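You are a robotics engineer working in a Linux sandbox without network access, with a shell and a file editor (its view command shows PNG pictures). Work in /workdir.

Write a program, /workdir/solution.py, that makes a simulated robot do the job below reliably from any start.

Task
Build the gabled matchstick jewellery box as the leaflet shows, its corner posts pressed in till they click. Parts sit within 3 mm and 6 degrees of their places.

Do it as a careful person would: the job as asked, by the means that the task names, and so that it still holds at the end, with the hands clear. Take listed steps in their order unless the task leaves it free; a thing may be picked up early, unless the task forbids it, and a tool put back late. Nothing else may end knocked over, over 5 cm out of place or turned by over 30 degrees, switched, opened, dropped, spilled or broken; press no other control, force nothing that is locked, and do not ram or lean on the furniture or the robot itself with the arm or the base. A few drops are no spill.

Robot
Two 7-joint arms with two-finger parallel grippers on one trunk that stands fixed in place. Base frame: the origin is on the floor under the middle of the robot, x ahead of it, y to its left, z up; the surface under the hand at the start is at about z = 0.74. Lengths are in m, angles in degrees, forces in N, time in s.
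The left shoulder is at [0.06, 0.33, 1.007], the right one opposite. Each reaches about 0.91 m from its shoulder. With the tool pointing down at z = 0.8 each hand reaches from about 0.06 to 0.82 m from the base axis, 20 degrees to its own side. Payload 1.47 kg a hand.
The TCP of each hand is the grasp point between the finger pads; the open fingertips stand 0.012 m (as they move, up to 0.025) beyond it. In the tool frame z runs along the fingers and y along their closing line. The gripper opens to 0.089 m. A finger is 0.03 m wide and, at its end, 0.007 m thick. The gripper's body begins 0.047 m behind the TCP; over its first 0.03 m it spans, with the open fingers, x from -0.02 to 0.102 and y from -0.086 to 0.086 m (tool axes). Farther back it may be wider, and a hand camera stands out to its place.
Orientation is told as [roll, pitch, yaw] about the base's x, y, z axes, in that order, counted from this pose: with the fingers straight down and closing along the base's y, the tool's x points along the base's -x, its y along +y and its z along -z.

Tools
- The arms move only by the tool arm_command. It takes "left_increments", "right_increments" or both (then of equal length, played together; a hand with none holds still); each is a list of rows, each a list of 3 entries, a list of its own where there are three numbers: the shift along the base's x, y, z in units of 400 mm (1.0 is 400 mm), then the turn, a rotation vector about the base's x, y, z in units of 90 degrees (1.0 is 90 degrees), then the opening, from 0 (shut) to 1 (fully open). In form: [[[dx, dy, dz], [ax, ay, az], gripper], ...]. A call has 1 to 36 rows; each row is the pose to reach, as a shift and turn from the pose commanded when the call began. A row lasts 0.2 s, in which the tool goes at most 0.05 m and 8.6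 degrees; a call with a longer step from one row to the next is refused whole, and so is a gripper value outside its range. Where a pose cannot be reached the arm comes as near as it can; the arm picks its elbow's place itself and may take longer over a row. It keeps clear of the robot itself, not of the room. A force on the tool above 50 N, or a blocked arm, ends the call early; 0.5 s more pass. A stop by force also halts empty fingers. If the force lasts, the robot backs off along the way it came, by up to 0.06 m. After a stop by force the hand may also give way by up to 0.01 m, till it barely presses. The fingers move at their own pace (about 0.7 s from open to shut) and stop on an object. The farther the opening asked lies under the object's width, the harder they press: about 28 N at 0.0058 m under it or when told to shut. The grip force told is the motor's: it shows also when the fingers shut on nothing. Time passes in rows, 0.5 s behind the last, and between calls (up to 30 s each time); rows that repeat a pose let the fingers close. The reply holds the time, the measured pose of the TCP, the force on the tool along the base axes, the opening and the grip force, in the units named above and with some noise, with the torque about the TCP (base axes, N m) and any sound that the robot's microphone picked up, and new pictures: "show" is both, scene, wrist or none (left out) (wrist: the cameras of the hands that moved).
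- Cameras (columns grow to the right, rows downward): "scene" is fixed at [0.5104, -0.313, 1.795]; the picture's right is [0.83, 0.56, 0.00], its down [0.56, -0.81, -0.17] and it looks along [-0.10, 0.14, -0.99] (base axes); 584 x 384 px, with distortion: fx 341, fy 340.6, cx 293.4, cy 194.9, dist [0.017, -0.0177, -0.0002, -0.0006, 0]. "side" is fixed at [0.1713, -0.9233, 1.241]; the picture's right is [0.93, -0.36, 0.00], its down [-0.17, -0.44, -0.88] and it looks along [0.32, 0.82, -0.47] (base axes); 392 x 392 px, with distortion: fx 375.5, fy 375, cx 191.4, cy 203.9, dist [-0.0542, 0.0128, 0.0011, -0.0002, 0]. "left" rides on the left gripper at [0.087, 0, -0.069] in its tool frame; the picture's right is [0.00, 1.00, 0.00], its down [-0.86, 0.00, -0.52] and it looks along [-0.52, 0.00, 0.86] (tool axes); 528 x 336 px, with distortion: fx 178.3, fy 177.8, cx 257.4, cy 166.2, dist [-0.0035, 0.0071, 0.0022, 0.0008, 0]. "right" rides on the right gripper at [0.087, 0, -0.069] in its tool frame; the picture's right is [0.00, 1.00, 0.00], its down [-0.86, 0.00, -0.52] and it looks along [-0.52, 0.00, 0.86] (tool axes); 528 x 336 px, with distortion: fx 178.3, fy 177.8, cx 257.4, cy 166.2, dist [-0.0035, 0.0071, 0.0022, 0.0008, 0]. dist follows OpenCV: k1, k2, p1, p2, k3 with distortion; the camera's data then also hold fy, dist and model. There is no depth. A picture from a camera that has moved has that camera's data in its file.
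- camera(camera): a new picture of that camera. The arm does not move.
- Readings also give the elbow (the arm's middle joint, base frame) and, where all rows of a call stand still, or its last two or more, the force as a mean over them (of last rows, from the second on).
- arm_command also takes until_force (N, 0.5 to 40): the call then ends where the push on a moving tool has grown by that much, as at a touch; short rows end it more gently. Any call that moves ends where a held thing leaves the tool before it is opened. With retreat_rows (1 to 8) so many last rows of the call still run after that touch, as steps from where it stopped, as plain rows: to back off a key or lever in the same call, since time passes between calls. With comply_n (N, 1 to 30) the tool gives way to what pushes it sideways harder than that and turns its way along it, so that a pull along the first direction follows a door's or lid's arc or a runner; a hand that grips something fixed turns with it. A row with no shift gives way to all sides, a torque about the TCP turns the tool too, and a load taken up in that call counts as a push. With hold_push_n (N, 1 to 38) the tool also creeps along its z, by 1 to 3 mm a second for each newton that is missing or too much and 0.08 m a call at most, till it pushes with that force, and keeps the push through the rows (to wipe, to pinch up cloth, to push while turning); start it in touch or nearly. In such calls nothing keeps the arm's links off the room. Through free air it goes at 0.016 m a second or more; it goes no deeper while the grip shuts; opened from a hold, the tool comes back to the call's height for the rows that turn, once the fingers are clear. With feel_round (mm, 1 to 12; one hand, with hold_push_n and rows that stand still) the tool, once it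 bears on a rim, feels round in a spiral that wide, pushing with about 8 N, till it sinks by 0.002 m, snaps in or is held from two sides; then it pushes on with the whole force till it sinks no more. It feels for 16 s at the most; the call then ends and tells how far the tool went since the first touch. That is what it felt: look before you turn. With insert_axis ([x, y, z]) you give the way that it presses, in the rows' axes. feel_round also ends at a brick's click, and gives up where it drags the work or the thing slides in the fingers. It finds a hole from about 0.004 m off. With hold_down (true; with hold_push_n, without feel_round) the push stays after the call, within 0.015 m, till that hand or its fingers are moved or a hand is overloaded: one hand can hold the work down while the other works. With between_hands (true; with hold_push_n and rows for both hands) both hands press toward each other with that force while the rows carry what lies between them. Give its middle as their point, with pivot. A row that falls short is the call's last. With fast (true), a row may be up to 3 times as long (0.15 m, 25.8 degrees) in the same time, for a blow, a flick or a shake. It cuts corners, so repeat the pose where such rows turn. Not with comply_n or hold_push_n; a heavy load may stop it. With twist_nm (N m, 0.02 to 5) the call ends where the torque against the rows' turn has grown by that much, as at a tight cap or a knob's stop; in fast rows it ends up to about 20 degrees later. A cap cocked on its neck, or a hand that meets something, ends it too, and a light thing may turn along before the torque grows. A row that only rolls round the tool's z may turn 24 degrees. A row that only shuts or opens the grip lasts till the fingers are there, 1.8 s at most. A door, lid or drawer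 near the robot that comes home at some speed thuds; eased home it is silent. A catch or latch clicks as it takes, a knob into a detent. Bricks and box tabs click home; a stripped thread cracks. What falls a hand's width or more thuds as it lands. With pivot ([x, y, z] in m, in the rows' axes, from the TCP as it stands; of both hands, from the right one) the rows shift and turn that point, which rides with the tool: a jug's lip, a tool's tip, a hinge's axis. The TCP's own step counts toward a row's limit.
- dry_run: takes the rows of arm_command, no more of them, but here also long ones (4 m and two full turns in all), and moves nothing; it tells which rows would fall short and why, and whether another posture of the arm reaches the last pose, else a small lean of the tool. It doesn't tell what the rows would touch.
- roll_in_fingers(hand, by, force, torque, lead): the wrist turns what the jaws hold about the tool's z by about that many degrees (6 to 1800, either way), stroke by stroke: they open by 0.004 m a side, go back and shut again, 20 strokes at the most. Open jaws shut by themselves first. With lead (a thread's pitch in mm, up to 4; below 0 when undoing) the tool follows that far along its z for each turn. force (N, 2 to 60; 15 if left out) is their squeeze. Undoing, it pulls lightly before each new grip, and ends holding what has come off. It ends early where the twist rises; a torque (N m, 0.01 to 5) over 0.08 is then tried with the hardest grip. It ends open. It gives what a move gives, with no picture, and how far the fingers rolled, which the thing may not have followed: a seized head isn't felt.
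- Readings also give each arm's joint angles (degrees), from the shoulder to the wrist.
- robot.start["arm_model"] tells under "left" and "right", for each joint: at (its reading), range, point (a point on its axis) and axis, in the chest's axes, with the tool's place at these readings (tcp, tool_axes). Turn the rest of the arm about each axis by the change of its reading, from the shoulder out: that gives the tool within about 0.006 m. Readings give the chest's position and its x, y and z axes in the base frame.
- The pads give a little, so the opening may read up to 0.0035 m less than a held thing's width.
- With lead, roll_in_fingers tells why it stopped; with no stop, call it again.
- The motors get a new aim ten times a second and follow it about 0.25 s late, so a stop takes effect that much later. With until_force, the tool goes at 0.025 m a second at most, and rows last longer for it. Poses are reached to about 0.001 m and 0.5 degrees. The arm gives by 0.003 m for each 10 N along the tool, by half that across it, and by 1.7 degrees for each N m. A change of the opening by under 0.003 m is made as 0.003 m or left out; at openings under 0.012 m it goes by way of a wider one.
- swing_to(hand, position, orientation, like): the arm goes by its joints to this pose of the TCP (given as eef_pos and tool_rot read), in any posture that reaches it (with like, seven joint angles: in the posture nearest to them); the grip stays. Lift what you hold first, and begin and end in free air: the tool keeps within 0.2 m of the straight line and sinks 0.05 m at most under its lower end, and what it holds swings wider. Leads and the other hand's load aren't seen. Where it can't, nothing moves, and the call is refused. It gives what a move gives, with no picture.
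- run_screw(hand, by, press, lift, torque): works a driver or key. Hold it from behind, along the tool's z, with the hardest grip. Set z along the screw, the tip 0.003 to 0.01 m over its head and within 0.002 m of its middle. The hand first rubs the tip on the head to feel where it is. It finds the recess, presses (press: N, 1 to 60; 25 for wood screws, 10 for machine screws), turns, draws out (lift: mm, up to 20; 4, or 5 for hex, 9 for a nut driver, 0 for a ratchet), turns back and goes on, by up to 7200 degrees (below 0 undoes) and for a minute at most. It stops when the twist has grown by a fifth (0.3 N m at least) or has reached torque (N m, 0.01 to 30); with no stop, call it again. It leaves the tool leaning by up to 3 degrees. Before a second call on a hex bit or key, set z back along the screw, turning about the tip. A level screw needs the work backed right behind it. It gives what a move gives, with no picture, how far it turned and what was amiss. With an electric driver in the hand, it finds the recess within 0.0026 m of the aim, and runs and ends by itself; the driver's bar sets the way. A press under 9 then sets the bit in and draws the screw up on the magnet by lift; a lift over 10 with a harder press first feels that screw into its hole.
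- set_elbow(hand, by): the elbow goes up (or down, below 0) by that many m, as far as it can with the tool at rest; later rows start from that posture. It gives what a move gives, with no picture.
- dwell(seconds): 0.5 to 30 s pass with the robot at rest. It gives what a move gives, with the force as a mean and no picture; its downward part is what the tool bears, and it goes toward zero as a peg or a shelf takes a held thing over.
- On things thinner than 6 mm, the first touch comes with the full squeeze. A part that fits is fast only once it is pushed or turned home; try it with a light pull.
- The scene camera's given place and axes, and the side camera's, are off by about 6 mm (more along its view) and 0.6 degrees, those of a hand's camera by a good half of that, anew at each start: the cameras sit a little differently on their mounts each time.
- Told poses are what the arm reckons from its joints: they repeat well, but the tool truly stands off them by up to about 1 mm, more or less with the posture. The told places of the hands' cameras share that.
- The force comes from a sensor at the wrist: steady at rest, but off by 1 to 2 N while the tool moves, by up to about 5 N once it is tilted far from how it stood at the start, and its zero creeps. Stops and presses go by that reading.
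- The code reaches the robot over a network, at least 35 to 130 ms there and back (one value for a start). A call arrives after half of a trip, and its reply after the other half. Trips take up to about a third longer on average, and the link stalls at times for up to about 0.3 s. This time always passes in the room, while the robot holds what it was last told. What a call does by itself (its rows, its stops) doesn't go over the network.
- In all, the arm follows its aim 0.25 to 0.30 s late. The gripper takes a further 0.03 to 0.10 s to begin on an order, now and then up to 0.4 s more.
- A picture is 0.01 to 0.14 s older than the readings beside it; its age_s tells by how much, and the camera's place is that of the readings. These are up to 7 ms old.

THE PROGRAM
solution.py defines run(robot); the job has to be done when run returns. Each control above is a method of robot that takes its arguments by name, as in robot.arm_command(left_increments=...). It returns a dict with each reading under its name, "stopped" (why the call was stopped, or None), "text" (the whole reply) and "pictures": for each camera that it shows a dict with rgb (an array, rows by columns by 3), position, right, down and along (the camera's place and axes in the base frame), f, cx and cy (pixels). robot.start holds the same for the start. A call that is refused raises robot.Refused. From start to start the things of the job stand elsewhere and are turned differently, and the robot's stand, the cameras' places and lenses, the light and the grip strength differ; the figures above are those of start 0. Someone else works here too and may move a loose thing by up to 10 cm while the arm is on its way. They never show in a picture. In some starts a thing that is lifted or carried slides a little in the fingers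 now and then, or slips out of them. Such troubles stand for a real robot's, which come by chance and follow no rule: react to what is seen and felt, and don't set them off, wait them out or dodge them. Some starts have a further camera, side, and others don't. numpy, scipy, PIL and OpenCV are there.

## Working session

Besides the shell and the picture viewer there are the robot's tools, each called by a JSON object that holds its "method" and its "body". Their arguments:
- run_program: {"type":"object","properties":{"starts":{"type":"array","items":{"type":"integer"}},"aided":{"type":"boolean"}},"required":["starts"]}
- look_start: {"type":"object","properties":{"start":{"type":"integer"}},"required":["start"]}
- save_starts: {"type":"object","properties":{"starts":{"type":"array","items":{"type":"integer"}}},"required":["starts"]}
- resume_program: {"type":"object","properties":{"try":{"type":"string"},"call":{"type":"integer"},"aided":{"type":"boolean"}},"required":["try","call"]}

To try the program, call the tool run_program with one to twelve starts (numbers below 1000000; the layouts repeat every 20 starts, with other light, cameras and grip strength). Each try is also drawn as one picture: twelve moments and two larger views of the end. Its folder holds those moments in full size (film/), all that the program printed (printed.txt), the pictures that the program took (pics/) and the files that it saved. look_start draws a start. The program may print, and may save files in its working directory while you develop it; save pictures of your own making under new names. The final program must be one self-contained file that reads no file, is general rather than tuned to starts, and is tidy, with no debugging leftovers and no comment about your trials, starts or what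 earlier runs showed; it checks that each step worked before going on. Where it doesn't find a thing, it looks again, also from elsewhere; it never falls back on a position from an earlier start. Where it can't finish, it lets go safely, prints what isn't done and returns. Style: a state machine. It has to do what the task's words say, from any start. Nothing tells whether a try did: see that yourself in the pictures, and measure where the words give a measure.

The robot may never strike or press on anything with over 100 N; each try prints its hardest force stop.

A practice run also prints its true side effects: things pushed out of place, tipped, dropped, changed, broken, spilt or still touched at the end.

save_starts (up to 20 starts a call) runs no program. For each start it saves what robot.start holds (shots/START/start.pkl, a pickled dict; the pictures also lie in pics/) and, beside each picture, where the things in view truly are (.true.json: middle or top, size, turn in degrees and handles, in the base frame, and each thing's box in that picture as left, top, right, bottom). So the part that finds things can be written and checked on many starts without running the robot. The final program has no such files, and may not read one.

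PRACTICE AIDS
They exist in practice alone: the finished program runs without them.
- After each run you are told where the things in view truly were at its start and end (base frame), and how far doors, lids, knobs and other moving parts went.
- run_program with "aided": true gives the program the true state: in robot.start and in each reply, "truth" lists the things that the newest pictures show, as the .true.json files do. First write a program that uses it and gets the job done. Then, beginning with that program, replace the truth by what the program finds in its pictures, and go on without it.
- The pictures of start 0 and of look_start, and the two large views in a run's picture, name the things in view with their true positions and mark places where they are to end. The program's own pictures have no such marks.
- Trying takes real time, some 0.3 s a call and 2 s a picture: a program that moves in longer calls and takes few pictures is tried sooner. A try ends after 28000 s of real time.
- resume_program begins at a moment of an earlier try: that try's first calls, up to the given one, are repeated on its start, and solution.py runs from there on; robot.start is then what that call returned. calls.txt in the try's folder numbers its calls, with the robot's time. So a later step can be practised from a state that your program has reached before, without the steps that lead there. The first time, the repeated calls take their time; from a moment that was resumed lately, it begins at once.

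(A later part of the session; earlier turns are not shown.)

```bash
cd /workdir && cat src/35_finding.py
```

```text
# --------------------------------------------------------------------------
# Finding parts: several pictures vote on what fills each small cube of space.
# --------------------------------------------------------------------------

WOODEN, REDDISH, BLUISH, BARE = range(4)
TINT = np.full(len(LIT), WOODEN)
TINT[[RED, VELVET]], TINT[BLUE], TINT[[NOTHING, TABLE, GREEN]] = REDDISH, BLUISH, BARE
FLAT, FREE = np.array([3, 3, 0.1, 0.05, 0.05, 6]), np.array([3, 3, 3, 6, 6, 6])


def tints(rgb):
    """How much each pixel looks like wood, red, blue, or the bare mat or table."""
    def ramp(value, low, high):
        return np.clip((value - low) / (high - low), 0, 1)

    r, g, b = np.moveaxis(rgb, -1, 0)
    warm = ramp((r - b) / (r + b + 10), 0.1, 0.18) * ramp(r - g, -6, 4)
    red = warm * ramp((r - 2 * g + b) / (r + 20), 0.08, 0.35)
    blue = ramp((b - np.maximum(r, g)) / (b + 15), 0.1, 0.3)
    return np.stack([warm - red, red, blue, (1 - np.maximum(warm, blue)) * ramp(g, 12, 24)], -1)


class Stance:
    """A way for a kind of part to lie, with points that tell it: on its marks, its wood, inside it and around it."""

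    def __init__(self, kind, rest, racked):
        def some(points, count):
            return points[random.permutation(len(points))[:count]] @ rest

        self.kind, self.rest, self.racked = kind, rest, racked
        self.period = max(360 / np.sum(kind.likes[:, :3, :3] @ rest[2] @ rest[2] > 0.99), 180 * self.racked)
        solids = kind.solids + (kind.rack.solids if self.racked else [])
        corners = np.vstack([s.corners for s in solids]) @ rest.T
        low, high = corners.min(0), corners.max(0)
        self.foot, self.radius = low[2], np.linalg.norm(high[:2] - low[:2]) / 2
        xs, ys = [np.arange(low[k], high[k], 0.7) for k in (0, 1)]
        tops = np.array([s.tops(pose(rotation=rest), xs, ys) for s in solids])
        surface = np.dstack([*np.meshgrid(xs, ys, indexing="ij"), tops.max(0) - 0.7])
        tint = np.where(np.isfinite(surface[..., 2]), TINT[[s.paint for s in solids]][tops.argmax(0)], BARE)
        mark = BLUISH if (tint == BLUISH).any() else REDDISH
        random = np.random.default_rng(0)
        cloud = random.uniform(np.r_[low[:2] - 9, low[2] + 2], np.r_[high[:2] + 9, high[2] + 2], (8000, 3))
        outside = np.min([(cloud @ rest @ s.normals.T - s.offsets).max(1) for s in solids], 0)
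        hull = ConvexHull(kind.corners).equations
        around = (outside > 4) & (outside < 9) & ((cloud @ rest @ hull[:, :3].T + hull[:, 3]).max(1) > 3)
        self.probes = [(mark, some(surface[tint == mark], 50)), (WOODEN, some(surface[tint == WOODEN], 40)),
                       (BARE, some(cloud[outside < 0], 60)), (BARE, some(cloud[around], 70))]

    def score(self, mean):
        """How well the part is borne out, from 0 to 1, given the mean of a tint over some of its points."""
        mark, wood, inside, around = [mean(tint, points) if len(points) else 0.6 for tint, points in self.probes]
        return (0.3 + 0.7 * np.sqrt(mark)) * (0.4 + 0.6 * wood) * (1 - inside) ** 2 * (0.2 + 0.8 * around)


@functools.cache
def stances(kind, effort):
    """The ways to look for a part: as it is laid out, also on its other sides, or leaning on something."""
    usual = [Stance(kind, kind.rests[0], kind.rack is not None)]
    if effort == 0:
        return usual + [Stance(kind, rest, False) for rest in kind.rests[1:] if kind is FINIAL]
    if effort == 1:
        return usual + [Stance(kind, rest, False) for rest in kind.rests[kind.rack is None:]]
    seen, leaning = [rest[2] for rest in kind.rests], []
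    for rest, tilt in itertools.product(kind.rests, np.vstack([np.outer((30, -30, 60, -60), axis) for axis in (EX, EY)])):
        rotation = turn(tilt) @ rest
        if (kind.likes[:, :3, :3] @ rotation[2] @ np.transpose(seen)).max() < 0.95:
            seen.append(rotation[2])
            leaning.append(Stance(kind, rotation, False))
    return leaning


class Volume:
    """A block of cubes; each has its mean tints over the views, and how bare it looks in the barest."""

    CELL = 2.0

    def __init__(self, views, low, high):
        self.low = np.array(low, float)
        self.size = np.ceil((high - self.low) / self.CELL).astype(int)
        sums = np.zeros((self.size[2], self.size[1], self.size[0], 4), np.float32)
        bare = np.zeros(sums.shape[:-1], np.float32)
        for view in views:
            places = view.grid
            hands = cv2.dilate((draw(view, places[::4, ::4], view.hands)[2] >= 0).astype(np.uint8), np.ones((3, 3)))
            clear = view.inside(places) & (np.kron(hands, np.ones((4, 4)))[:len(places), :places.shape[1]] == 0)
            tint = tints(view.colours(places))
            weight = clear * np.maximum(-unit(view.rays(places))[..., 2] - 0.4, 0)
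            votes = (np.dstack([tint[..., :BARE], np.ones_like(weight)]) * weight[..., None]).astype(np.float32)
            barest = cv2.erode((tint[..., BARE] * (weight > 0)).astype(np.float32), np.ones((3, 3)))
            lens = np.array([[view.f, 0, view.centre[0]], [0, view.f, view.centre[1]], [0, 0, 1]]) @ view.pose[:3, :3].T
            for k in range(self.size[2]):
                layer = lens @ np.column_stack([EX * self.CELL, EY * self.CELL,
                                                self.low + EZ * k * self.CELL - view.eye])
                warp = dict(M=layer, dsize=tuple(self.size[:2]), flags=cv2.INTER_LINEAR | cv2.WARP_INVERSE_MAP)
                sums[k] += cv2.warpPerspective(votes, **warp)
                np.maximum(bare[k], cv2.warpPerspective(barest, **warp), out=bare[k])
        bare[sums[..., BARE] == 0] = 1
        sums /= np.maximum(sums[..., BARE:], 0.4)
        sums[..., BARE] = bare
        self.cubes = np.ascontiguousarray(np.moveaxis(sums, -1, 0))

    def at(self, tint, points):
        index = np.clip(((points - self.low) / self.CELL + 0.5).astype(np.int32), 0, self.size - 1)
        return self.cubes[tint][index[..., 2], index[..., 1], index[..., 0]]

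    def claim(self, body):
        """Takes a known body out of the vote."""
        first = np.clip((body.corners.min(0) - 6 - self.low) // self.CELL, 0, self.size).astype(int)
        last = np.clip((body.corners.max(0) + 8 - self.low) // self.CELL, 0, self.size).astype(int)
        index = np.mgrid[first[0]:last[0], first[1]:last[1], first[2]:last[2]].reshape(3, -1).T
        x, y, z = index[body.shape.holds(carry(inverse(body.pose), self.low + index * self.CELL), 2.5)].T
        self.cubes[:BARE, z, y, x] = 0
        self.cubes[BARE, z, y, x] = np.maximum(self.cubes[BARE, z, y, x], 0.7)

    def guesses(self, stance, levels, count):
        """The best poses of a part that lies flat on one of these levels, by trying every place and turn."""
        @functools.cache
        def layer(tint, k):
            sheet = self.cubes[tint, np.clip(k, 0, self.size[2] - 1)]
            sheet = sheet if tint == BARE else cv2.dilate(sheet, np.ones((3, 3)))
            return np.pad(sheet[::2, ::2], rim, constant_values=tint == BARE)

        def mean(tint, points):
            offsets = np.round(((points - middle) @ rotation.T + EZ * (height - self.low[2])) / self.CELL / (2, 2, 1))
            total = np.zeros((rows, columns), np.float32)
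            for x, y, z in offsets.astype(int) + (rim, rim, 0):
                total += layer(tint, z)[y:y + rows, x:x + columns]
            return total / len(points)

        middle = stance.kind.middle
        rim = int(stance.radius / self.CELL / 2) + 8
        columns, rows = (self.size[:2] + 1) // 2
        peaks = []
        for level, yaw in itertools.product(levels, np.arange(0, stance.period, min(250 / stance.radius, 20))):
            rotation, height = turn(EZ * yaw) @ stance.rest, level - stance.foot + stance.rest[2] @ middle
            scores = stance.score(mean)
            for y, x in np.argwhere((scores == cv2.dilate(scores, np.ones((5, 5)))) & (scores > 0.08)):
                centre = np.r_[self.low[:2] + np.array([x, y]) * 2 * self.CELL, height]
                peaks.append((scores[y, x], Part(stance.kind, pose(centre - rotation @ middle, rotation))))
        chosen = []
        for _, part in sorted(peaks, key=lambda peak: -peak[0])[:600]:
            if len(chosen) < count and not any(same(part, other, 12, 25) for other in chosen):
                chosen.append(part)
        return chosen

    def improve(self, stance, frame, freedom):
        """Climbs from a guess by random steps; returns the score and the pose."""
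        random = np.random.default_rng(0)
        middle = stance.kind.middle
        scale = (freedom > 1) * np.repeat([1, 60 / stance.radius], 3)
        for size in np.repeat([3.0, 2.0, 1.2, 0.7], 3):
            steps = random.normal(size=(100, 6)) * size * scale * (random.random((100, 6)) < 0.6)
            steps[0] = 0
            poses = np.tile(np.eye(4), (len(steps), 1, 1))
            poses[:, :3, :3] = Rotation.from_rotvec(steps[:, 3:], degrees=True).as_matrix() @ frame[:3, :3]
            poses[:, :3, 3] = carry(frame, middle) + steps[:, :3] - poses[:, :3, :3] @ middle
            sunk = np.maximum(TABLE_HEIGHT - carry_all(poses, stance.kind.corners)[..., 2].min(1), 0)
            scores = stance.score(lambda tint, points: self.at(tint, carry_all(poses, points)).mean(1)) - 0.03 * sunk
            frame = poses[scores.argmax()]
        return scores.max(), frame


def stray_red(view, scene):
    """Which pixels of a view are red though no known thing there is."""
    paint = draw(view, view.grid, scene + view.hands)[3]
    known = ndimage.maximum_filter(np.isin(paint, (RED, VELVET, WALNUT, HAND)), 3)
    return (tints(view.colours(view.grid))[..., REDDISH] > 0.5) & ~known & view.inside(view.grid)


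def red_streaks(view, red):
    """The straight streaks among these pixels, as the rays through their ends."""
    labels, count = ndimage.label(ndimage.binary_dilation(red, iterations=2))
    ways = np.array([turn(EZ * angle)[0, :2] for angle in range(0, 180, 3)])
    streaks = []
    for label in range(1, count + 1):
        spots = view.grid[red & (labels == label)]
        while len(spots) > 20:
            offsets = np.round(ways @ (spots - spots.mean(0)).T / 3).astype(int)
            votes = [np.bincount(row - row.min()) for row in offsets]
            best = np.argmax([row.max() for row in votes])
            near = np.abs(offsets[best] - offsets[best].min() - votes[best].argmax()) <= 1
            middle = spots[near].mean(0)
            way = np.linalg.svd(spots[near] - middle, full_matrices=False)[2][0]
            along = (spots[near] - middle) @ way
            if np.ptp(along) > 16:
                streaks.append(view.rays(middle + np.outer([along.min(), along.max()], way)))
            spots = spots[~near]
    return streaks


def red_rods(views, reds, low, high):
    """The ends of the rows of match heads in a block of space that such streaks in several views agree on."""
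    sheets = [(view.eye, rays, unit(np.cross(*rays))) for view, red in zip(views, reds) for rays in red_streaks(view, red)]
    rods = []
    for one, two in itertools.combinations(sheets, 2):
        way = np.cross(one[2], two[2])
        if np.linalg.norm(way) > 0.2 and np.linalg.norm(one[0] - two[0]) > 30:
            ends = np.vstack([eye + rays * ((other - eye) @ normal / (rays @ normal))[:, None]
                              for (eye, rays, _), (other, _, normal) in ((one, two), (two, one))])
            along = ends @ unit(way)
            shared = np.ptp(along[:2]) + np.ptp(along[2:]) - np.ptp(along)
            if np.all((ends > low) & (ends < high)) and 30 < np.ptp(along) < min(165, 2.5 * shared):
                rods.append((shared ** 2 / np.ptp(along), ends[[along.argmin(), along.argmax()]]))

    def agree(one, two):
        way = unit(one[1] - one[0])
        return np.linalg.norm(np.cross(two - one[0], way), axis=1).max() < 5 and abs((two - one).mean(0) @ way) < 30

    chosen = []
    for _, rod in sorted(rods, key=lambda entry: -sum(size for size, other in rods if agree(entry[1], other)) - entry[0]):
        if not any(agree(other, rod) for other in chosen):
            chosen.append(rod)
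    return chosen[:6]


def poses_along(kind, rod, volume, relief):
    """The likeliest poses in which one of the part's rows of match heads lies along the rod."""
    rows = [solid for solid in kind.solids if solid.paint == RED and solid.radius > 30]
    heading, length = unit(rod[1] - rod[0]), np.linalg.norm(rod[1] - rod[0])
    spins = Rotation.from_rotvec(np.outer(range(0, 360, 6), heading), degrees=True)
    frames = []
    for row, sign in itertools.product(rows, (1, -1)):
        way = np.linalg.svd(row.corners - row.middle)[2][0]
        spare = (np.ptp(row.corners @ way) - length) / 2
        rotations = (spins * Rotation.align_vectors([heading], [sign * way])[0]).as_matrix()
        frames += [pose(rod.mean(0) + heading * slide - rotation @ row.middle, rotation)
                   for slide in np.linspace(-spare, spare, 3) for rotation in rotations if spare > -10]
    if not frames:
        return []
    frames = np.array(frames)
    marks, cores = carry_all(frames, np.vstack([row.skin(12) for row in rows])), carry_all(frames, kind.core[:150])
    scores = ((0.1 + volume.at(REDDISH, marks).mean(1)) * (1 - volume.at(BARE, cores).mean(1)) ** 2
              * (1 - np.mean(relief.headroom(cores, 0) < -2.5, 1)) ** 3)
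    chosen = []
    for frame in frames[np.argsort(-scores)[:200]]:
        if len(chosen) < 5 and not any(same(Part(kind, frame), other, 8, 10) for other in chosen):
            chosen.append(Part(kind, frame))
    return chosen


def red_spots(views, reds, low, high):
    """The points in a block of space where the sights on small red blobs in several views meet."""
    sights = []
    for view, red in zip(views, reds):
        labels, count = ndimage.label(ndimage.binary_dilation(red, iterations=4))
        blobs = [view.grid[red & (labels == label)] for label in range(1, count + 1)]
        sights += [(view.eye, unit(view.rays(blob.mean(0)))) for blob in blobs
                   if len(blob) > 3 and np.ptp(blob, axis=0).max() < 36]
    eyes, rays = np.reshape(sights, (-1, 2, 3)).transpose(1, 0, 2)
    points = (eyes[:, None] + rays[:, None] * np.arange(80, 420, 2)[:, None]).reshape(-1, 3)
    points = points[np.all((points > low) & (points < high), 1)]
    near = np.exp(-np.sum(np.cross(points[:, None] - eyes, rays) ** 2, -1) / 5 ** 2)
    spots = []
    while len(spots) < 4 and near.sum(1).max(initial=0) > 1.3:
        best = near.sum(1).argmax()
        spots.append(points[best])
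        near[:, near[best] > 0.1] = 0
    return spots


def posts_from(spot, views):
    """Poses of a post that has its heads at this spot; its sticks show as stripes along it."""
    frames = np.array([turn(EZ * yaw) @ turn(EY * tilt) for yaw in range(0, 360, 4) for tilt in range(12, 169, 6)])
    points = spot - frames[:, None, :, 2] * np.linspace(8, 68, 11)[:, None]
    stripes = np.zeros(len(frames))
    for view in [view for view in views if view.inside(view.project(spot)[0])]:
        down, right = np.gradient(np.log(view.colours(view.grid).clip(0).sum(-1) + 60))
        field = cv2.GaussianBlur(np.dstack([right ** 2 - down ** 2, 2 * right * down, right ** 2 + down ** 2]), (0, 0), 2.5)
        places = view.project(points)[0]
        x, y = unit(places[:, -1] - places[:, 0]).T[..., None]
        cosine, sine, size = cv2.split(cv2.remap(field, (places + view.centre).astype(np.float32), None, cv2.INTER_LINEAR))
        stripes -= ((cosine * (x * x - y * y) + sine * 2 * x * y) / (size + 0.003)).mean(1)
    rotations = [frames[stripes.argmax()] @ turn(EZ * roll) for roll in (0, 22, 45, 68)]
    return [Part(POST, pose(spot - 3 * EZ - 73 * rotation[:, 2], rotation)) for rotation in rotations]


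def astray(part, frame):
    """Distance and angle between a part and a pose, whichever of its like sides it shows."""
    cosine = (np.einsum("kab,ab->k", (part.pose @ part.kind.likes)[:, :3, :3], frame[:3, :3]).max() - 1) / 2
    return np.linalg.norm(part.middle - carry(frame, part.kind.middle)), np.degrees(np.arccos(np.clip(cosine, -1, 1)))


def same(part, other, distance, angle):
    return all(np.array(astray(part, other.pose)) < (distance, angle))


def overlap(part, other):
    """Whether a good share of the part would lie inside the other body."""
    return other.shape.holds(carry(inverse(other.pose) @ part.pose, part.shape.core)).mean() > 0.15


def confirm(views, bodies, scene, spread, reaches):
    """Fits some bodies, as one, to their edges in the views; returns the share of the first one's edges found."""
    middle = bodies[0].middle
    nearest = sorted(views, key=lambda view: np.linalg.norm(view.eye - middle))[:5]
    others = [body for body in scene if body not in bodies]
    matches = fit(nearest, bodies, others + bodies, [Unknown(bodies, spread, pose(middle))], reaches)
    share, count = support(matches, bodies[0])
    return share * min(count / 20, 1)


def gain(views, part, scene):
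    """Where the part would change the colours in the views, how much better it explains them; from -1 to 1."""
    points = carry(part.pose, part.shape.core)
    scene = [body for body in scene if body is not part]
    total, weight = 0.0, 10.0
    for view in views:
        places, depth = view.project(points)
        places = places[(depth > 0) & view.inside(places)]
        if len(places):
            _, _, owner, paint = draw(view, places, [part] + scene + view.hands)
            seen, rows = tints(view.colours(places[None])[0]), np.flatnonzero(owner == 0)
            with_it, without = TINT[paint[rows]], TINT[draw(view, places, scene)[3][rows]]
            total += np.sum(seen[rows, with_it] - seen[rows, without])
            weight += np.sum(np.where(with_it == without, 0.1, 1))
    return total / weight


def bearing(part, relief):
    """From 0 to 1, how well the part lies on the things beneath it: neither in them nor in the air."""
    sunk = np.mean(relief.headroom(carry(part.pose, part.shape.core), 0) < -2.5)
    borne = relief.headroom(carry(part.pose, part.shape.skin), 2).min() < 4
    return max(1 - 2.5 * sunk, 0) * (1 if borne else 0.6)


def proposals(kind, count, volume, relief, levels, effort, hints, rods):
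    """Poses in which a part may lie, each with whether it stands in its rack and how it is free to move."""
    for rod in rods:
        yield from ((part.pose, False, FREE) for part in poses_along(kind, rod, volume, relief))
    for hint in [hint for hint in hints if hint.kind is kind]:
        yield hint.pose, False, FREE / 2
        yield volume.improve(Stance(kind, hint.pose[:3, :3], False), hint.pose, FREE)[1], False, FREE
    for stance in stances(kind, effort):
        guesses = volume.guesses(stance, [BOARD_HEIGHT] if stance.racked else levels, 2 * count + 3)
        freedoms = [FLAT] if stance.racked else [FREE] if effort > 1 else [FLAT, FREE]
        for guess, freedom in itertools.product(guesses, freedoms):
            score, frame = volume.improve(stance, guess.pose, freedom)
            if score > 0.1:
                yield frame, stance.racked, freedom


def find(kind, count, proposed, views, scene, relief):
    """Up to `count` parts of a kind that are not yet in the scene, each followed by its rack if it has one."""
    tried = []
    for frame, racked, freedom in proposed:
        bodies = [Part(kind, frame)] + [Body(kind.rack, frame) for _ in range(racked)]
        if not any(same(bodies[0], other[0], 2, 5) for _, other in tried):
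            share = confirm(views, bodies, scene, freedom, (4, 3, 2, 1.5))
            better = gain(views, bodies[0], scene)
            merit = (share - 0.06 * (freedom is not FLAT)) * (0.3 + better) * (racked or bearing(bodies[0], relief))
            if share > 0.5 and better > 0.15 and merit > 0.22:
                tried.append((merit, bodies))
            TRACE(kind, merit, share, better, bodies[0])
    found = []
    for _, bodies in sorted(tried, key=lambda entry: -entry[0]):
        if len(found) < count and not any(overlap(bodies[0], other) for other in scene + sum(found, [])):
            found.append(bodies)
    return found
```

```bash
cd /workdir && cat src/50_world.py
```

```text
# --------------------------------------------------------------------------
# What the robot knows of its table, and how it looks and moves about there.
# --------------------------------------------------------------------------

VIEW_SPREAD = np.array([1, 1, 1, 0.15, 0.15, 0.15])
KIT = ((LID, 1), (BASE, 1), (ROOF, 2), (LONG_WALL, 2), (END_WALL, 2), (GABLE, 2), (POST, 4), (CUSHION, 1),
       (DISH, 2), (RIDGE, 1), (FINIAL, 2))


def green_patch(views):
    """The pose of the board from the green of its mat, or None if that is not all in view."""
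    cell = 4
    grid = np.moveaxis(np.mgrid[100:1100:cell, -800:800:cell, BOARD_HEIGHT:BOARD_HEIGHT + 1], 0, -1)[:, :, 0]
    green = np.zeros(grid.shape[:2], bool)
    for view in views:
        places, depth = view.project(grid)
        r, g, b = np.moveaxis(view.colours(places), -1, 0)
        green |= (depth > 0) & view.inside(places) & (g > 1.25 * r + 4) & (g > 1.05 * b)
    green = ndimage.binary_opening(green)
    labels, count = ndimage.label(ndimage.maximum_filter(green, 50))
    if not count:
        return None
    largest = green & (labels == np.bincount(labels[green]).argmax())
    centre, size, yaw = cv2.minAreaRect(grid[largest][:, :2].astype(np.float32))
    if np.abs(np.sort(size) - (320, 820)).max() > 35:
        return None
    return placed(*centre, BOARD_HEIGHT, (yaw + 90 * (size[0] > size[1]) + 90) % 180 - 90)


class World:
    def __init__(self, robot):
        self.robot = robot
        self.hands = [Hand(robot, "left"), Hand(robot, "right")]
        self.board = self.table = None
        self.racks, self.built, self.loose = [], [], []

    @property
    def scene(self):
        return [self.table, self.board] + self.racks + self.built + self.loose if self.board else []

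    def other(self, hand):
        return self.hands[hand is self.hands[0]]

    def relief(self, without=None, spaces=(LEAFLET_SPACE,)):
        bodies = [body for body in self.scene[1:] if body is not without]
        return Relief(bodies + [Body(space, self.board.pose) for space in spaces if self.board])

    def airspace(self):
        """The relief to look about over: higher while a part is missing, which may lie on top of anything."""
        return self.relief().heaped(65 if self.missing() else 0)

    def picture(self, camera):
        mounts = {hand.name: hand.mount for hand in self.hands}
        view = View(self.robot.camera(camera=camera)["pictures"][camera], mounts.get(camera, np.eye(4)))
        view.hands = [Body(gripper(hand.width).from_camera if hand.name == camera else gripper(hand.width), hand.tool)
                      for hand in self.hands]
        return view

    def travel(self, hand, goal, joints, relief):
        """Lifts the hand, swings it over and lowers it to the goal; False if there is no such way."""
        other = self.other(hand)
        if other.load:
            relief = Relief([Body(other.load.kind, other.seen @ other.in_hand)], relief)
        for _ in range(3):
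            stops = hand.load and route(hand, other, relief.heaped(12), goal, joints)
            stops = stops or route(hand, other, relief, goal, joints)
            if stops is None:
                break
            if gap(stops[0][0], hand.tool)[0] > 3:
                hand.glide(stops[0][0])
            if all(hand.swing(*stop) for stop in stops[1:]):
                if gap(goal, hand.aim)[0] > 1:
                    hand.glide(goal)
                return True
        return False

    def cleared(self, hand, tool):
        """The tool pose, raised till the hand and its load are above the things beside them."""
        return raised(tool, max(15 - self.relief(spaces=()).under(tool[None], hand.outline(), 12)[0], 0))

    def hover(self, hand, tool, joints):
        """Goes to the tool pose, or as far above it as is clear, in a posture near these joints."""
        tool = self.cleared(hand, tool)
        return self.travel(hand, tool, hand.chain.solve(tool, joints)[0][0], self.relief())

    def lift_clear(self, hand):
        """Raises the hand till it and its load are above the things beside them."""
        sunk = -self.relief(spaces=()).under(hand.tool[None], hand.outline(), 12)[0]
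        heights = np.linspace(12, np.clip(sunk + 12, 15, 130) + max(hand.force[2], 0) / 1.5, 12)
        joints, good = hand.chain.solve(np.array([raised(hand.tool, height) for height in heights]), hand.joints)
        hand.withdraw(heights[good & (joints[:, 3] > 24)].max(initial=12))

    def take_up(self, hand, tools, relief, beside=None):
        """Goes to the first of these tool poses that is free and within reach."""
        other = self.other(hand)
        obstacle = other.chain.balls(other.joints if beside is None else beside, other.width)
        tools = tools[relief.under(tools, hand.outline(), 12) > 14]
        for batch in np.split(tools, range(40, len(tools), 40))[:8] if len(tools) else ():
            joints, good = hand.chain.solve(batch)
            good &= (hand.chain.room(joints) > 6) & (relief.under_arm(hand.chain, joints) > 0)
            good &= apart(hand.chain.balls(joints, hand.width), obstacle) > 5
            if any(self.travel(hand, batch[k], joints[k], relief) for k in np.flatnonzero(good)[:3]):
                return True
        return False

    def park(self, hand):
        spots = np.array([pose((x, hand.side * 540, 1070), pointing(180 + hand.side * 35)) for x in (300, 360)])
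        return (gap(hand.tool, spots[0])[0] < 70 or self.take_up(hand, spots, self.airspace())
                or self.take_up(hand, spots, self.relief()))

    def back_off(self, hand):
        """Moves a hand that is hemmed in a short way to where it has more room."""
        other, relief, options = self.other(hand), self.relief(spaces=()), []
        obstacle = other.chain.balls(other.joints, other.width)
        for way in itertools.product((-1, 0, 1), (-1, 0, 1), (0.1, 1)):
            tools = np.array([pose(unit(np.array(way)) * length) @ hand.tool for length in range(0, 61, 10)])
            joints, good = hand.chain.solve(tools, hand.joints)
            rooms = np.array([relief.under(tools, hand.outline(), 6), relief.under_arm(hand.chain, joints) + 20,
                              apart(hand.chain.balls(joints, hand.width), obstacle), 3 * hand.chain.room(joints)])
            if good.all() and np.all(rooms >= np.minimum(rooms[:, :1], 10)):
                options.append((np.minimum(rooms[:, -1], 80).sum(), tools[-1]))
        if options:
            hand.glide(max(options, key=lambda option: option[0])[1], stride=15)

    def make_way(self, hand):
        """Parks the other hand, and this one first if it stands in the way."""
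        other = self.other(hand)
        for _ in range(3):
            if self.park(other) or self.park(hand) and self.park(other):
                return
            self.back_off(other)
            self.back_off(hand)
        raise Hitch(f"the {other.name} hand found no way aside")

    def push(self, hand, part, start, end):
        """Pushes a part along. If it is caught at its foot, wipes the fingers across its end to stand it up."""
        self.look([hand])
        start, end = inverse(hand.shift) @ start, inverse(hand.shift) @ end
        way = unit(end[:3, 3] - start[:3, 3])
        if hand.glide(raised(start, 20), start, stride=4.5, rest=1, until_force=5):
            blocked = not hand.glide(end, stride=4.5, until_force=5)
            part.pose = pose(way * max(gap(hand.tool, start)[0] - 8, 0)) @ part.pose
            face = part.pose[:3, np.argmin(part.kind.high - part.kind.low)]
            if blocked and not part.level and abs(face @ way) < 0.5:
                hand.glide(pose(27 * unit(face * (1, 1, 0.5)) * np.sign(face[2])) @ hand.aim, stride=3, until_force=8)
            hand.glide(pose(-6 * way) @ hand.aim, stride=2)
        self.lift_clear(hand)

    def drag(self, hand, part, tools):
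        """Presses the fingertips on a part and slides it along."""
        self.look([hand])
        tools = inverse(hand.shift) @ tools
        hand.tare()
        if (hand.glide(raised(tools[0], 12), stride=4.5, rest=1, until_force=5)
                and not hand.lower(24, 3, until_force=2)):
            hand.bear_down(5, 4)
            start = hand.tool
            for leg in np.split(tools, range(1, len(tools), 8))[1:]:
                goals = [raised(tool, hand.aim[2, 3] - tool[2, 3]) for tool in leg]
                free = hand.glide(*goals, stride=5, hold_push_n=5, insert_axis=[0, 0, -1], until_force=9)
                hand.aim = hand.tool.copy()
                TRACE("drag", free, hand.force, hand.tool[:3, 3] - leg[-1, :3, 3])
                if not free or np.linalg.norm(hand.force[:2]) > 8:
                    break
            part.pose = hand.tool @ inverse(start) @ part.pose
        self.lift_clear(hand)

    def look_down(self, hand, spot, yaw, height, relief):
        """A view from straight above a spot, or from as near to that as the arm gets."""
        inward = unit((hand.chain.shoulder - spot) * (1, 1, 0))
        options = sorted(itertools.product((0, 40, 80, 130, 200), (0, 40, 80, 130), (0, 25, -25, 50, -50, 90, -90)),
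                         key=lambda o: o[0] + o[1] + abs(o[2]))
        tools = []
        for back, rise, swerve in options:
            axes = pointing(yaw + swerve, 24)
            tools.append(pose(spot + inward * back + EZ * (height + rise) - axes @ hand.camera[:3, 3], axes))
        if not self.take_up(hand, np.array(tools), relief):
            return None
        hand.set_opening(0)
        hand.settle()
        return self.picture(hand.name)

    def find_board(self):
        for hand in self.hands:
            self.make_way(hand)
        views = [self.picture("scene")]
        frame = green_patch(views)
        for hand in self.hands:
            if frame is None:
                views.append(self.look_down(hand, np.array([500, hand.side * 200, BOARD_HEIGHT]), 180, 450, self.airspace()))
                self.make_way(self.other(hand))
                frame = green_patch([view for view in views if view])
        if frame is None:
            raise Hitch("the board was not found")
        if self.board is None:
            self.board, self.table = Body(PLAIN_BOARD, frame), Body(TABLE_TOP, frame)
        elif np.any(np.array(gap(frame, self.board.pose)) > (20, 3)):
            move = frame @ inverse(self.board.pose)
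            for body in self.scene:
                body.pose = move @ body.pose

    def tour(self, shift):
        """Views of the whole board, with each hand's camera fitted to them."""
        relief = Relief([Body(UNSEEN_SPACE, self.board.pose)], self.airspace())
        views = {}
        for hand in self.hands:
            self.make_way(hand)
            stations = ((-170, 400, -20), (50, 400, 30), (80, 230, -30), (60, 70, -70), (-140, 70, -20), (-150, 240, 40))
            taken = [self.look_down(hand, carry(self.board.pose, (x + shift, hand.side * (y - shift), 0)),
                                    180 + hand.side * yaw, 240, relief) for x, y, yaw in stations]
            views[hand] = [view for view in taken if view]
        return self.calibrate(views)

    def close_ups(self, spot, swerve):
        """Views of a spot from three sides."""
        relief = self.airspace()
        spot = spot - EZ * max(self.relief().headroom(spot, 12) - 15, 0)
        near, far = sorted(self.hands, key=lambda hand: np.linalg.norm(spot - hand.chain.shoulder))
        for hand, aside in ((near, far), (near, near), (far, near)):
            self.make_way(self.other(aside))
            toward = spot - hand.chain.shoulder
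            yaw = np.degrees(np.arctan2(toward[1], toward[0]))
            taken = [self.look_down(hand, spot + turn(EZ * (yaw + swerve)) @ (x, y, 0), 180 + yaw, 160, relief)
                     for x, y in ((0, 70), (-80, 0), (0, -70))]
            views = [view for view in taken if view]
            if len(views) > 1:
                self.locate(views)
                return views
        return []

    def calibrate(self, views):
        """Fits the place of the board, and that of each camera on its hand, to the outline and grid of the mat."""
        every = sum(views.values(), [])
        mounts = [Unknown(taken, (3, 3, 3, 0.4, 0.4, 0.4)) for taken in views.values()]
        stand = Unknown(self.scene, (10, 10, 0.3, 0.02, 0.02, 1), self.board.pose)
        for self.board.shape, reaches in ((PLAIN_BOARD, (20, 12, 6)), (BOARD, (4, 3, 2))):
            fit(every, [self.board], self.scene, mounts + [stand], reaches)
        for hand, mount in zip(views, mounts):
            hand.mount = hand.mount @ twist(mount.step)
        for view in every:
            fit([view], [self.board], self.scene, [Unknown([view], VIEW_SPREAD / 2)], (2, 2))
        return every

    def locate(self, views, held=(), movable=()):
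        """Fits the views to the board and the box; returns the unknowns and the matches."""
        unknowns = [Unknown([view], VIEW_SPREAD) for view in views] + list(movable)
        matches = fit(views, [self.board] + self.built, self.scene + list(held), unknowns, (4, 2.5, 1.5))
        share, count = support(matches, self.board)
        if count > 40 and share < 0.35:
            raise Lost("the board is not where it was")
        return unknowns, matches

    def look(self, hands, movable=()):
        """Views from these hands where they stand, with the unknowns and matches that place them."""
        reply = self.robot.dwell(seconds=0.5)
        for hand in self.hands:
            hand.read(reply)
            hand.check_load()
            if hand.load:
                hand.load.pose = hand.seen @ hand.in_hand
        views = [self.picture(hand.name) for hand in hands]
        unknowns, matches = self.locate(views, [hand.load for hand in self.hands if hand.load], movable)
        self.note(hands, views)
        return views, unknowns, matches

    @staticmethod
    def note(hands, views):
        for hand, view in zip(hands, views):
            hand.shift = view.pose @ inverse(view.told @ hand.mount)

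    def follow_load(self, hand, views, wide, drops=range(-3, 13, 3)):
        """Tries out whether the load has slid or, unless it is held firmly, turned in the fingers."""
        part, pads = hand.load, pose(EZ * (gripper(hand.width).tip - 10))
        down = unit(-hand.tool[2, :3] * (1, 0, 1))
        firm = hand.firm and not wide
        guesses = [(drop, 0, 0) for drop in drops] + [(0, 4, 0), (0, -4, 0), (0, 0, 4), (0, 0, -4)] * (not firm)
        if wide:
            guesses = itertools.product(drops, (-4, 0, 4), range(-16, 17, 4))
        spread = np.hypot(FIRM, np.r_[1.5 * down, 0, 0, 0]) if firm else SLID
        trials = []
        for drop, aside, spin in guesses:
            slide = pads @ pose(down * drop + np.cross(EY, down) * aside, turn(EY * spin)) @ inverse(pads)
            part.pose = hand.seen @ slide @ hand.gripped
            matches = fit(views, [part], self.scene + [part], [Unknown([part], spread, hand.seen)], (3, 1.5))
            in_hand = inverse(hand.seen) @ part.pose
            shifts = carry(in_hand, part.kind.corners) - carry(hand.gripped, part.kind.corners)
            moved = abs(shifts.mean(0) @ down) > 3 if firm else np.abs(shifts).max() > 1.8
            if firm:
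                in_hand = pose(down * (shifts.mean(0) @ down)) @ hand.gripped
            trials.append((evidence(matches, part) - 12 * moved, support(matches, part)[0], moved, in_hand))
        _, share, moved, in_hand = max(trials, key=lambda trial: trial[0])
        unmoved = max([trial[1] for trial in trials if not trial[2]], default=0)
        if share < 0.42 and max(drops) < 15:
            self.follow_load(hand, views, not firm, range(-3, 25, 3))
        elif moved and share > np.clip(unmoved + 0.25 * hand.firm, 0.45, 0.6):
            TRACE("slid", step_of(in_hand @ inverse(hand.gripped)), share, wide, max([t[:2] for t in trials if not t[2]], default=(0, 0)), max(t[0] for t in trials))
            hand.gripped, hand.in_hand, hand.firm = in_hand, in_hand, firm

    def measure_load(self, hand, watchers, carrier, wide):
        """Finds how the load lies in the fingers, and how the box and the load's carrier stand beneath it."""
        part = hand.load
        movable = [Unknown(self.built, (0.4, 0.4, 0.02, 0.02, 0.02, 0.15), self.built[0].pose)]
        if carrier in self.built[1:]:
            movable.append(Unknown([carrier], (0.3, 0.3, 0.1, 0.1, 0.1, 0.2)))
        views, unknowns, settled = self.look(watchers, movable)
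        self.follow_load(hand, views, wide)
        part.pose = hand.seen @ hand.gripped
        slide = Unknown([part], FIRM if hand.firm else SLID, hand.seen)
        slide.advance(step_of(hand.in_hand @ inverse(hand.gripped)))
        matches = fit(views, [part], self.scene + [part], unknowns + [slide], (3, 2, 1.5), settled)
        self.note(watchers, views)
        hand.in_hand = inverse(hand.seen) @ part.pose
        TRACE("measure", views, part, matches + settled, slide)
        TRACE("carrier", support(settled, carrier))

    def refit(self, part, views, guesses):
        """Fits a part from each of these poses and keeps the best; returns the share and number of its edge samples."""
        trials = []
        for part.pose in guesses:
            matches = fit(views, [part], self.scene, [Unknown([part], FREE / 3, pose(part.middle))], (4, 2.5, 1.5))
            trials.append((evidence(matches, part) + 12 * (not trials), support(matches, part)[0],
                           sum(len(match["edge"]) for match in matches), part.pose))
        _, share, count, part.pose = max(trials, key=lambda trial: trial[0])
        return share, count

    def watch(self, worker, goal, anew):
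        """Brings the other hand's camera to where it sees the load go down to the goal; if anew, to another place."""
        observer, load = self.other(worker), worker.load
        points = carry(raised(goal, load.kind.stroke + 3), load.kind.core[:60])
        points = points[np.argsort(points[:, 2])[:30]]
        spot = points.mean(0)
        tool = worker.tool_for(raised(goal, load.kind.stroke + 3))
        relief = self.relief()
        options = []
        for azimuth, elevation, distance in itertools.product(range(0, 360, 20), (15, 28, 40, 52), (175, 210, 260)):
            back = turn(EZ * azimuth) @ turn(EY * -elevation) @ EX
            eye = spot + back * distance
            sights = points + (eye - points) * np.linspace(0.03, 0.8, 40)[:, None, None]
            hidden = (relief.headroom(sights, 1) < 0) | gripper(worker.width).holds(carry(inverse(tool), sights))
            merit = (1.1 - hidden.any(0).mean()) * (0.25 + abs(back @ tool[:3, 1])) / distance
            if anew and np.linalg.norm(eye - carry(observer.tool, observer.camera[:3, 3])) < 90:
                merit /= 3
            for roll in (0, 45, -45):
                right = unit(np.cross(EZ, back))
                axes = np.column_stack([right, np.cross(right, back), -back]) @ turn(EZ * roll) @ turn(EX * -8)
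                options.append((merit * (1 - abs(roll) / 400), pose(eye, axes) @ inverse(observer.camera)))
        tools = np.array([tool for _, tool in sorted(options, key=lambda option: -option[0])])
        tools = tools[np.linalg.norm(tools[:, :3, 3] - 250 * tools[:, :3, 2] - observer.chain.shoulder, axis=1) < 720]
        postures = worker.chain.solve(np.array([worker.tool, worker.tool_for(goal), raised(worker.tool, 40)]),
                                      worker.joints)[0]
        observer.set_opening(0)
        around = Relief([Body(load.kind, frame) for frame in (goal, worker.seen @ worker.in_hand)], relief)
        return self.take_up(observer, tools, around, postures)

    def take_stock(self, views, centre, reach, efforts, hints):
        """Within reach of the centre, checks the loose parts and looks for all that are missing."""
        for part in [part for part in self.loose if np.all(np.abs(part.middle - centre)[:2] < reach)]:
            before = part.pose
            share = confirm(views, [part], self.scene, FLAT / 3 if part.flat else FREE / 3, (2, 2))
            if share < 0.55:
                part.pose = before
                if share + gain(views, part, self.scene) < 0.75:
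                    self.loose.remove(part)
                    hints = hints + [part]
        if not self.missing():
            return
        hints = [hint for hint in hints if np.all(np.abs(hint.middle - centre)[:2] < reach)]
        levels = self.relief(spaces=()).levels(centre, reach) if max(efforts) else [TABLE_HEIGHT, BOARD_HEIGHT]
        top = max([max(levels) + 100] + [hint.corners[:, 2].max() + 30 for hint in hints])
        low, high = np.r_[centre[:2] - reach, TABLE_HEIGHT - 3], np.r_[centre[:2] + reach, top]
        volume = Volume(views, low, high)
        for body in self.scene[2:]:
            volume.claim(body)
        for effort in efforts:
            reds = [stray_red(view, self.scene) for view in views if effort == 1 and self.missing()]
            rods = red_rods(views, reds, low, high + 80 * EZ)
            for kind, count in self.missing():
                relief = self.relief(spaces=())
                leads = [post for spot in red_spots(views, reds, low, high) for post in posts_from(spot, views)] if kind is POST else []
                proposed = proposals(kind, count, volume, relief, levels, effort, hints + leads, rods)
                for part, *rack in find(kind, count, proposed, views, self.scene, relief):
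                    (self.built if kind is BASE else self.loose).append(part)
                    if len(kind.twins) > 1 and not rack:
                        self.refit(part, views, part.pose @ kind.twins)
                    part.vague = np.max(reach) > 200 and (kind is FINIAL or not part.flat)
                    self.racks += [r for r in rack if all(gap(r.pose, known.pose)[0] > 15 for known in self.racks)]
                    for body in [part] + rack:
                        volume.claim(body)

    def rack_of(self, part):
        """The rack that the part stands in, in a list."""
        return [rack for rack in self.racks if rack.shape is part.kind.rack and part.flat
                and gap(rack.pose, part.pose)[0] < 3]

    def empty_racks(self, part):
        """The poses in which the part could stand in a rack that nothing else is in or on."""
        relief = self.relief(part, ())
        frames = [rack.pose for rack in self.racks if rack.shape is part.kind.rack]
        return [frame for frame in frames if relief.under(frame[None], part.kind.core, 0)[0] > -12]

    def missing(self):
        known = self.built + self.loose + [hand.load for hand in self.hands if hand.load]
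        counts = [(kind, count - sum(part.kind is kind for part in known)) for kind, count in KIT]
        return [(kind, count) for kind, count in counts if count > 0]
```

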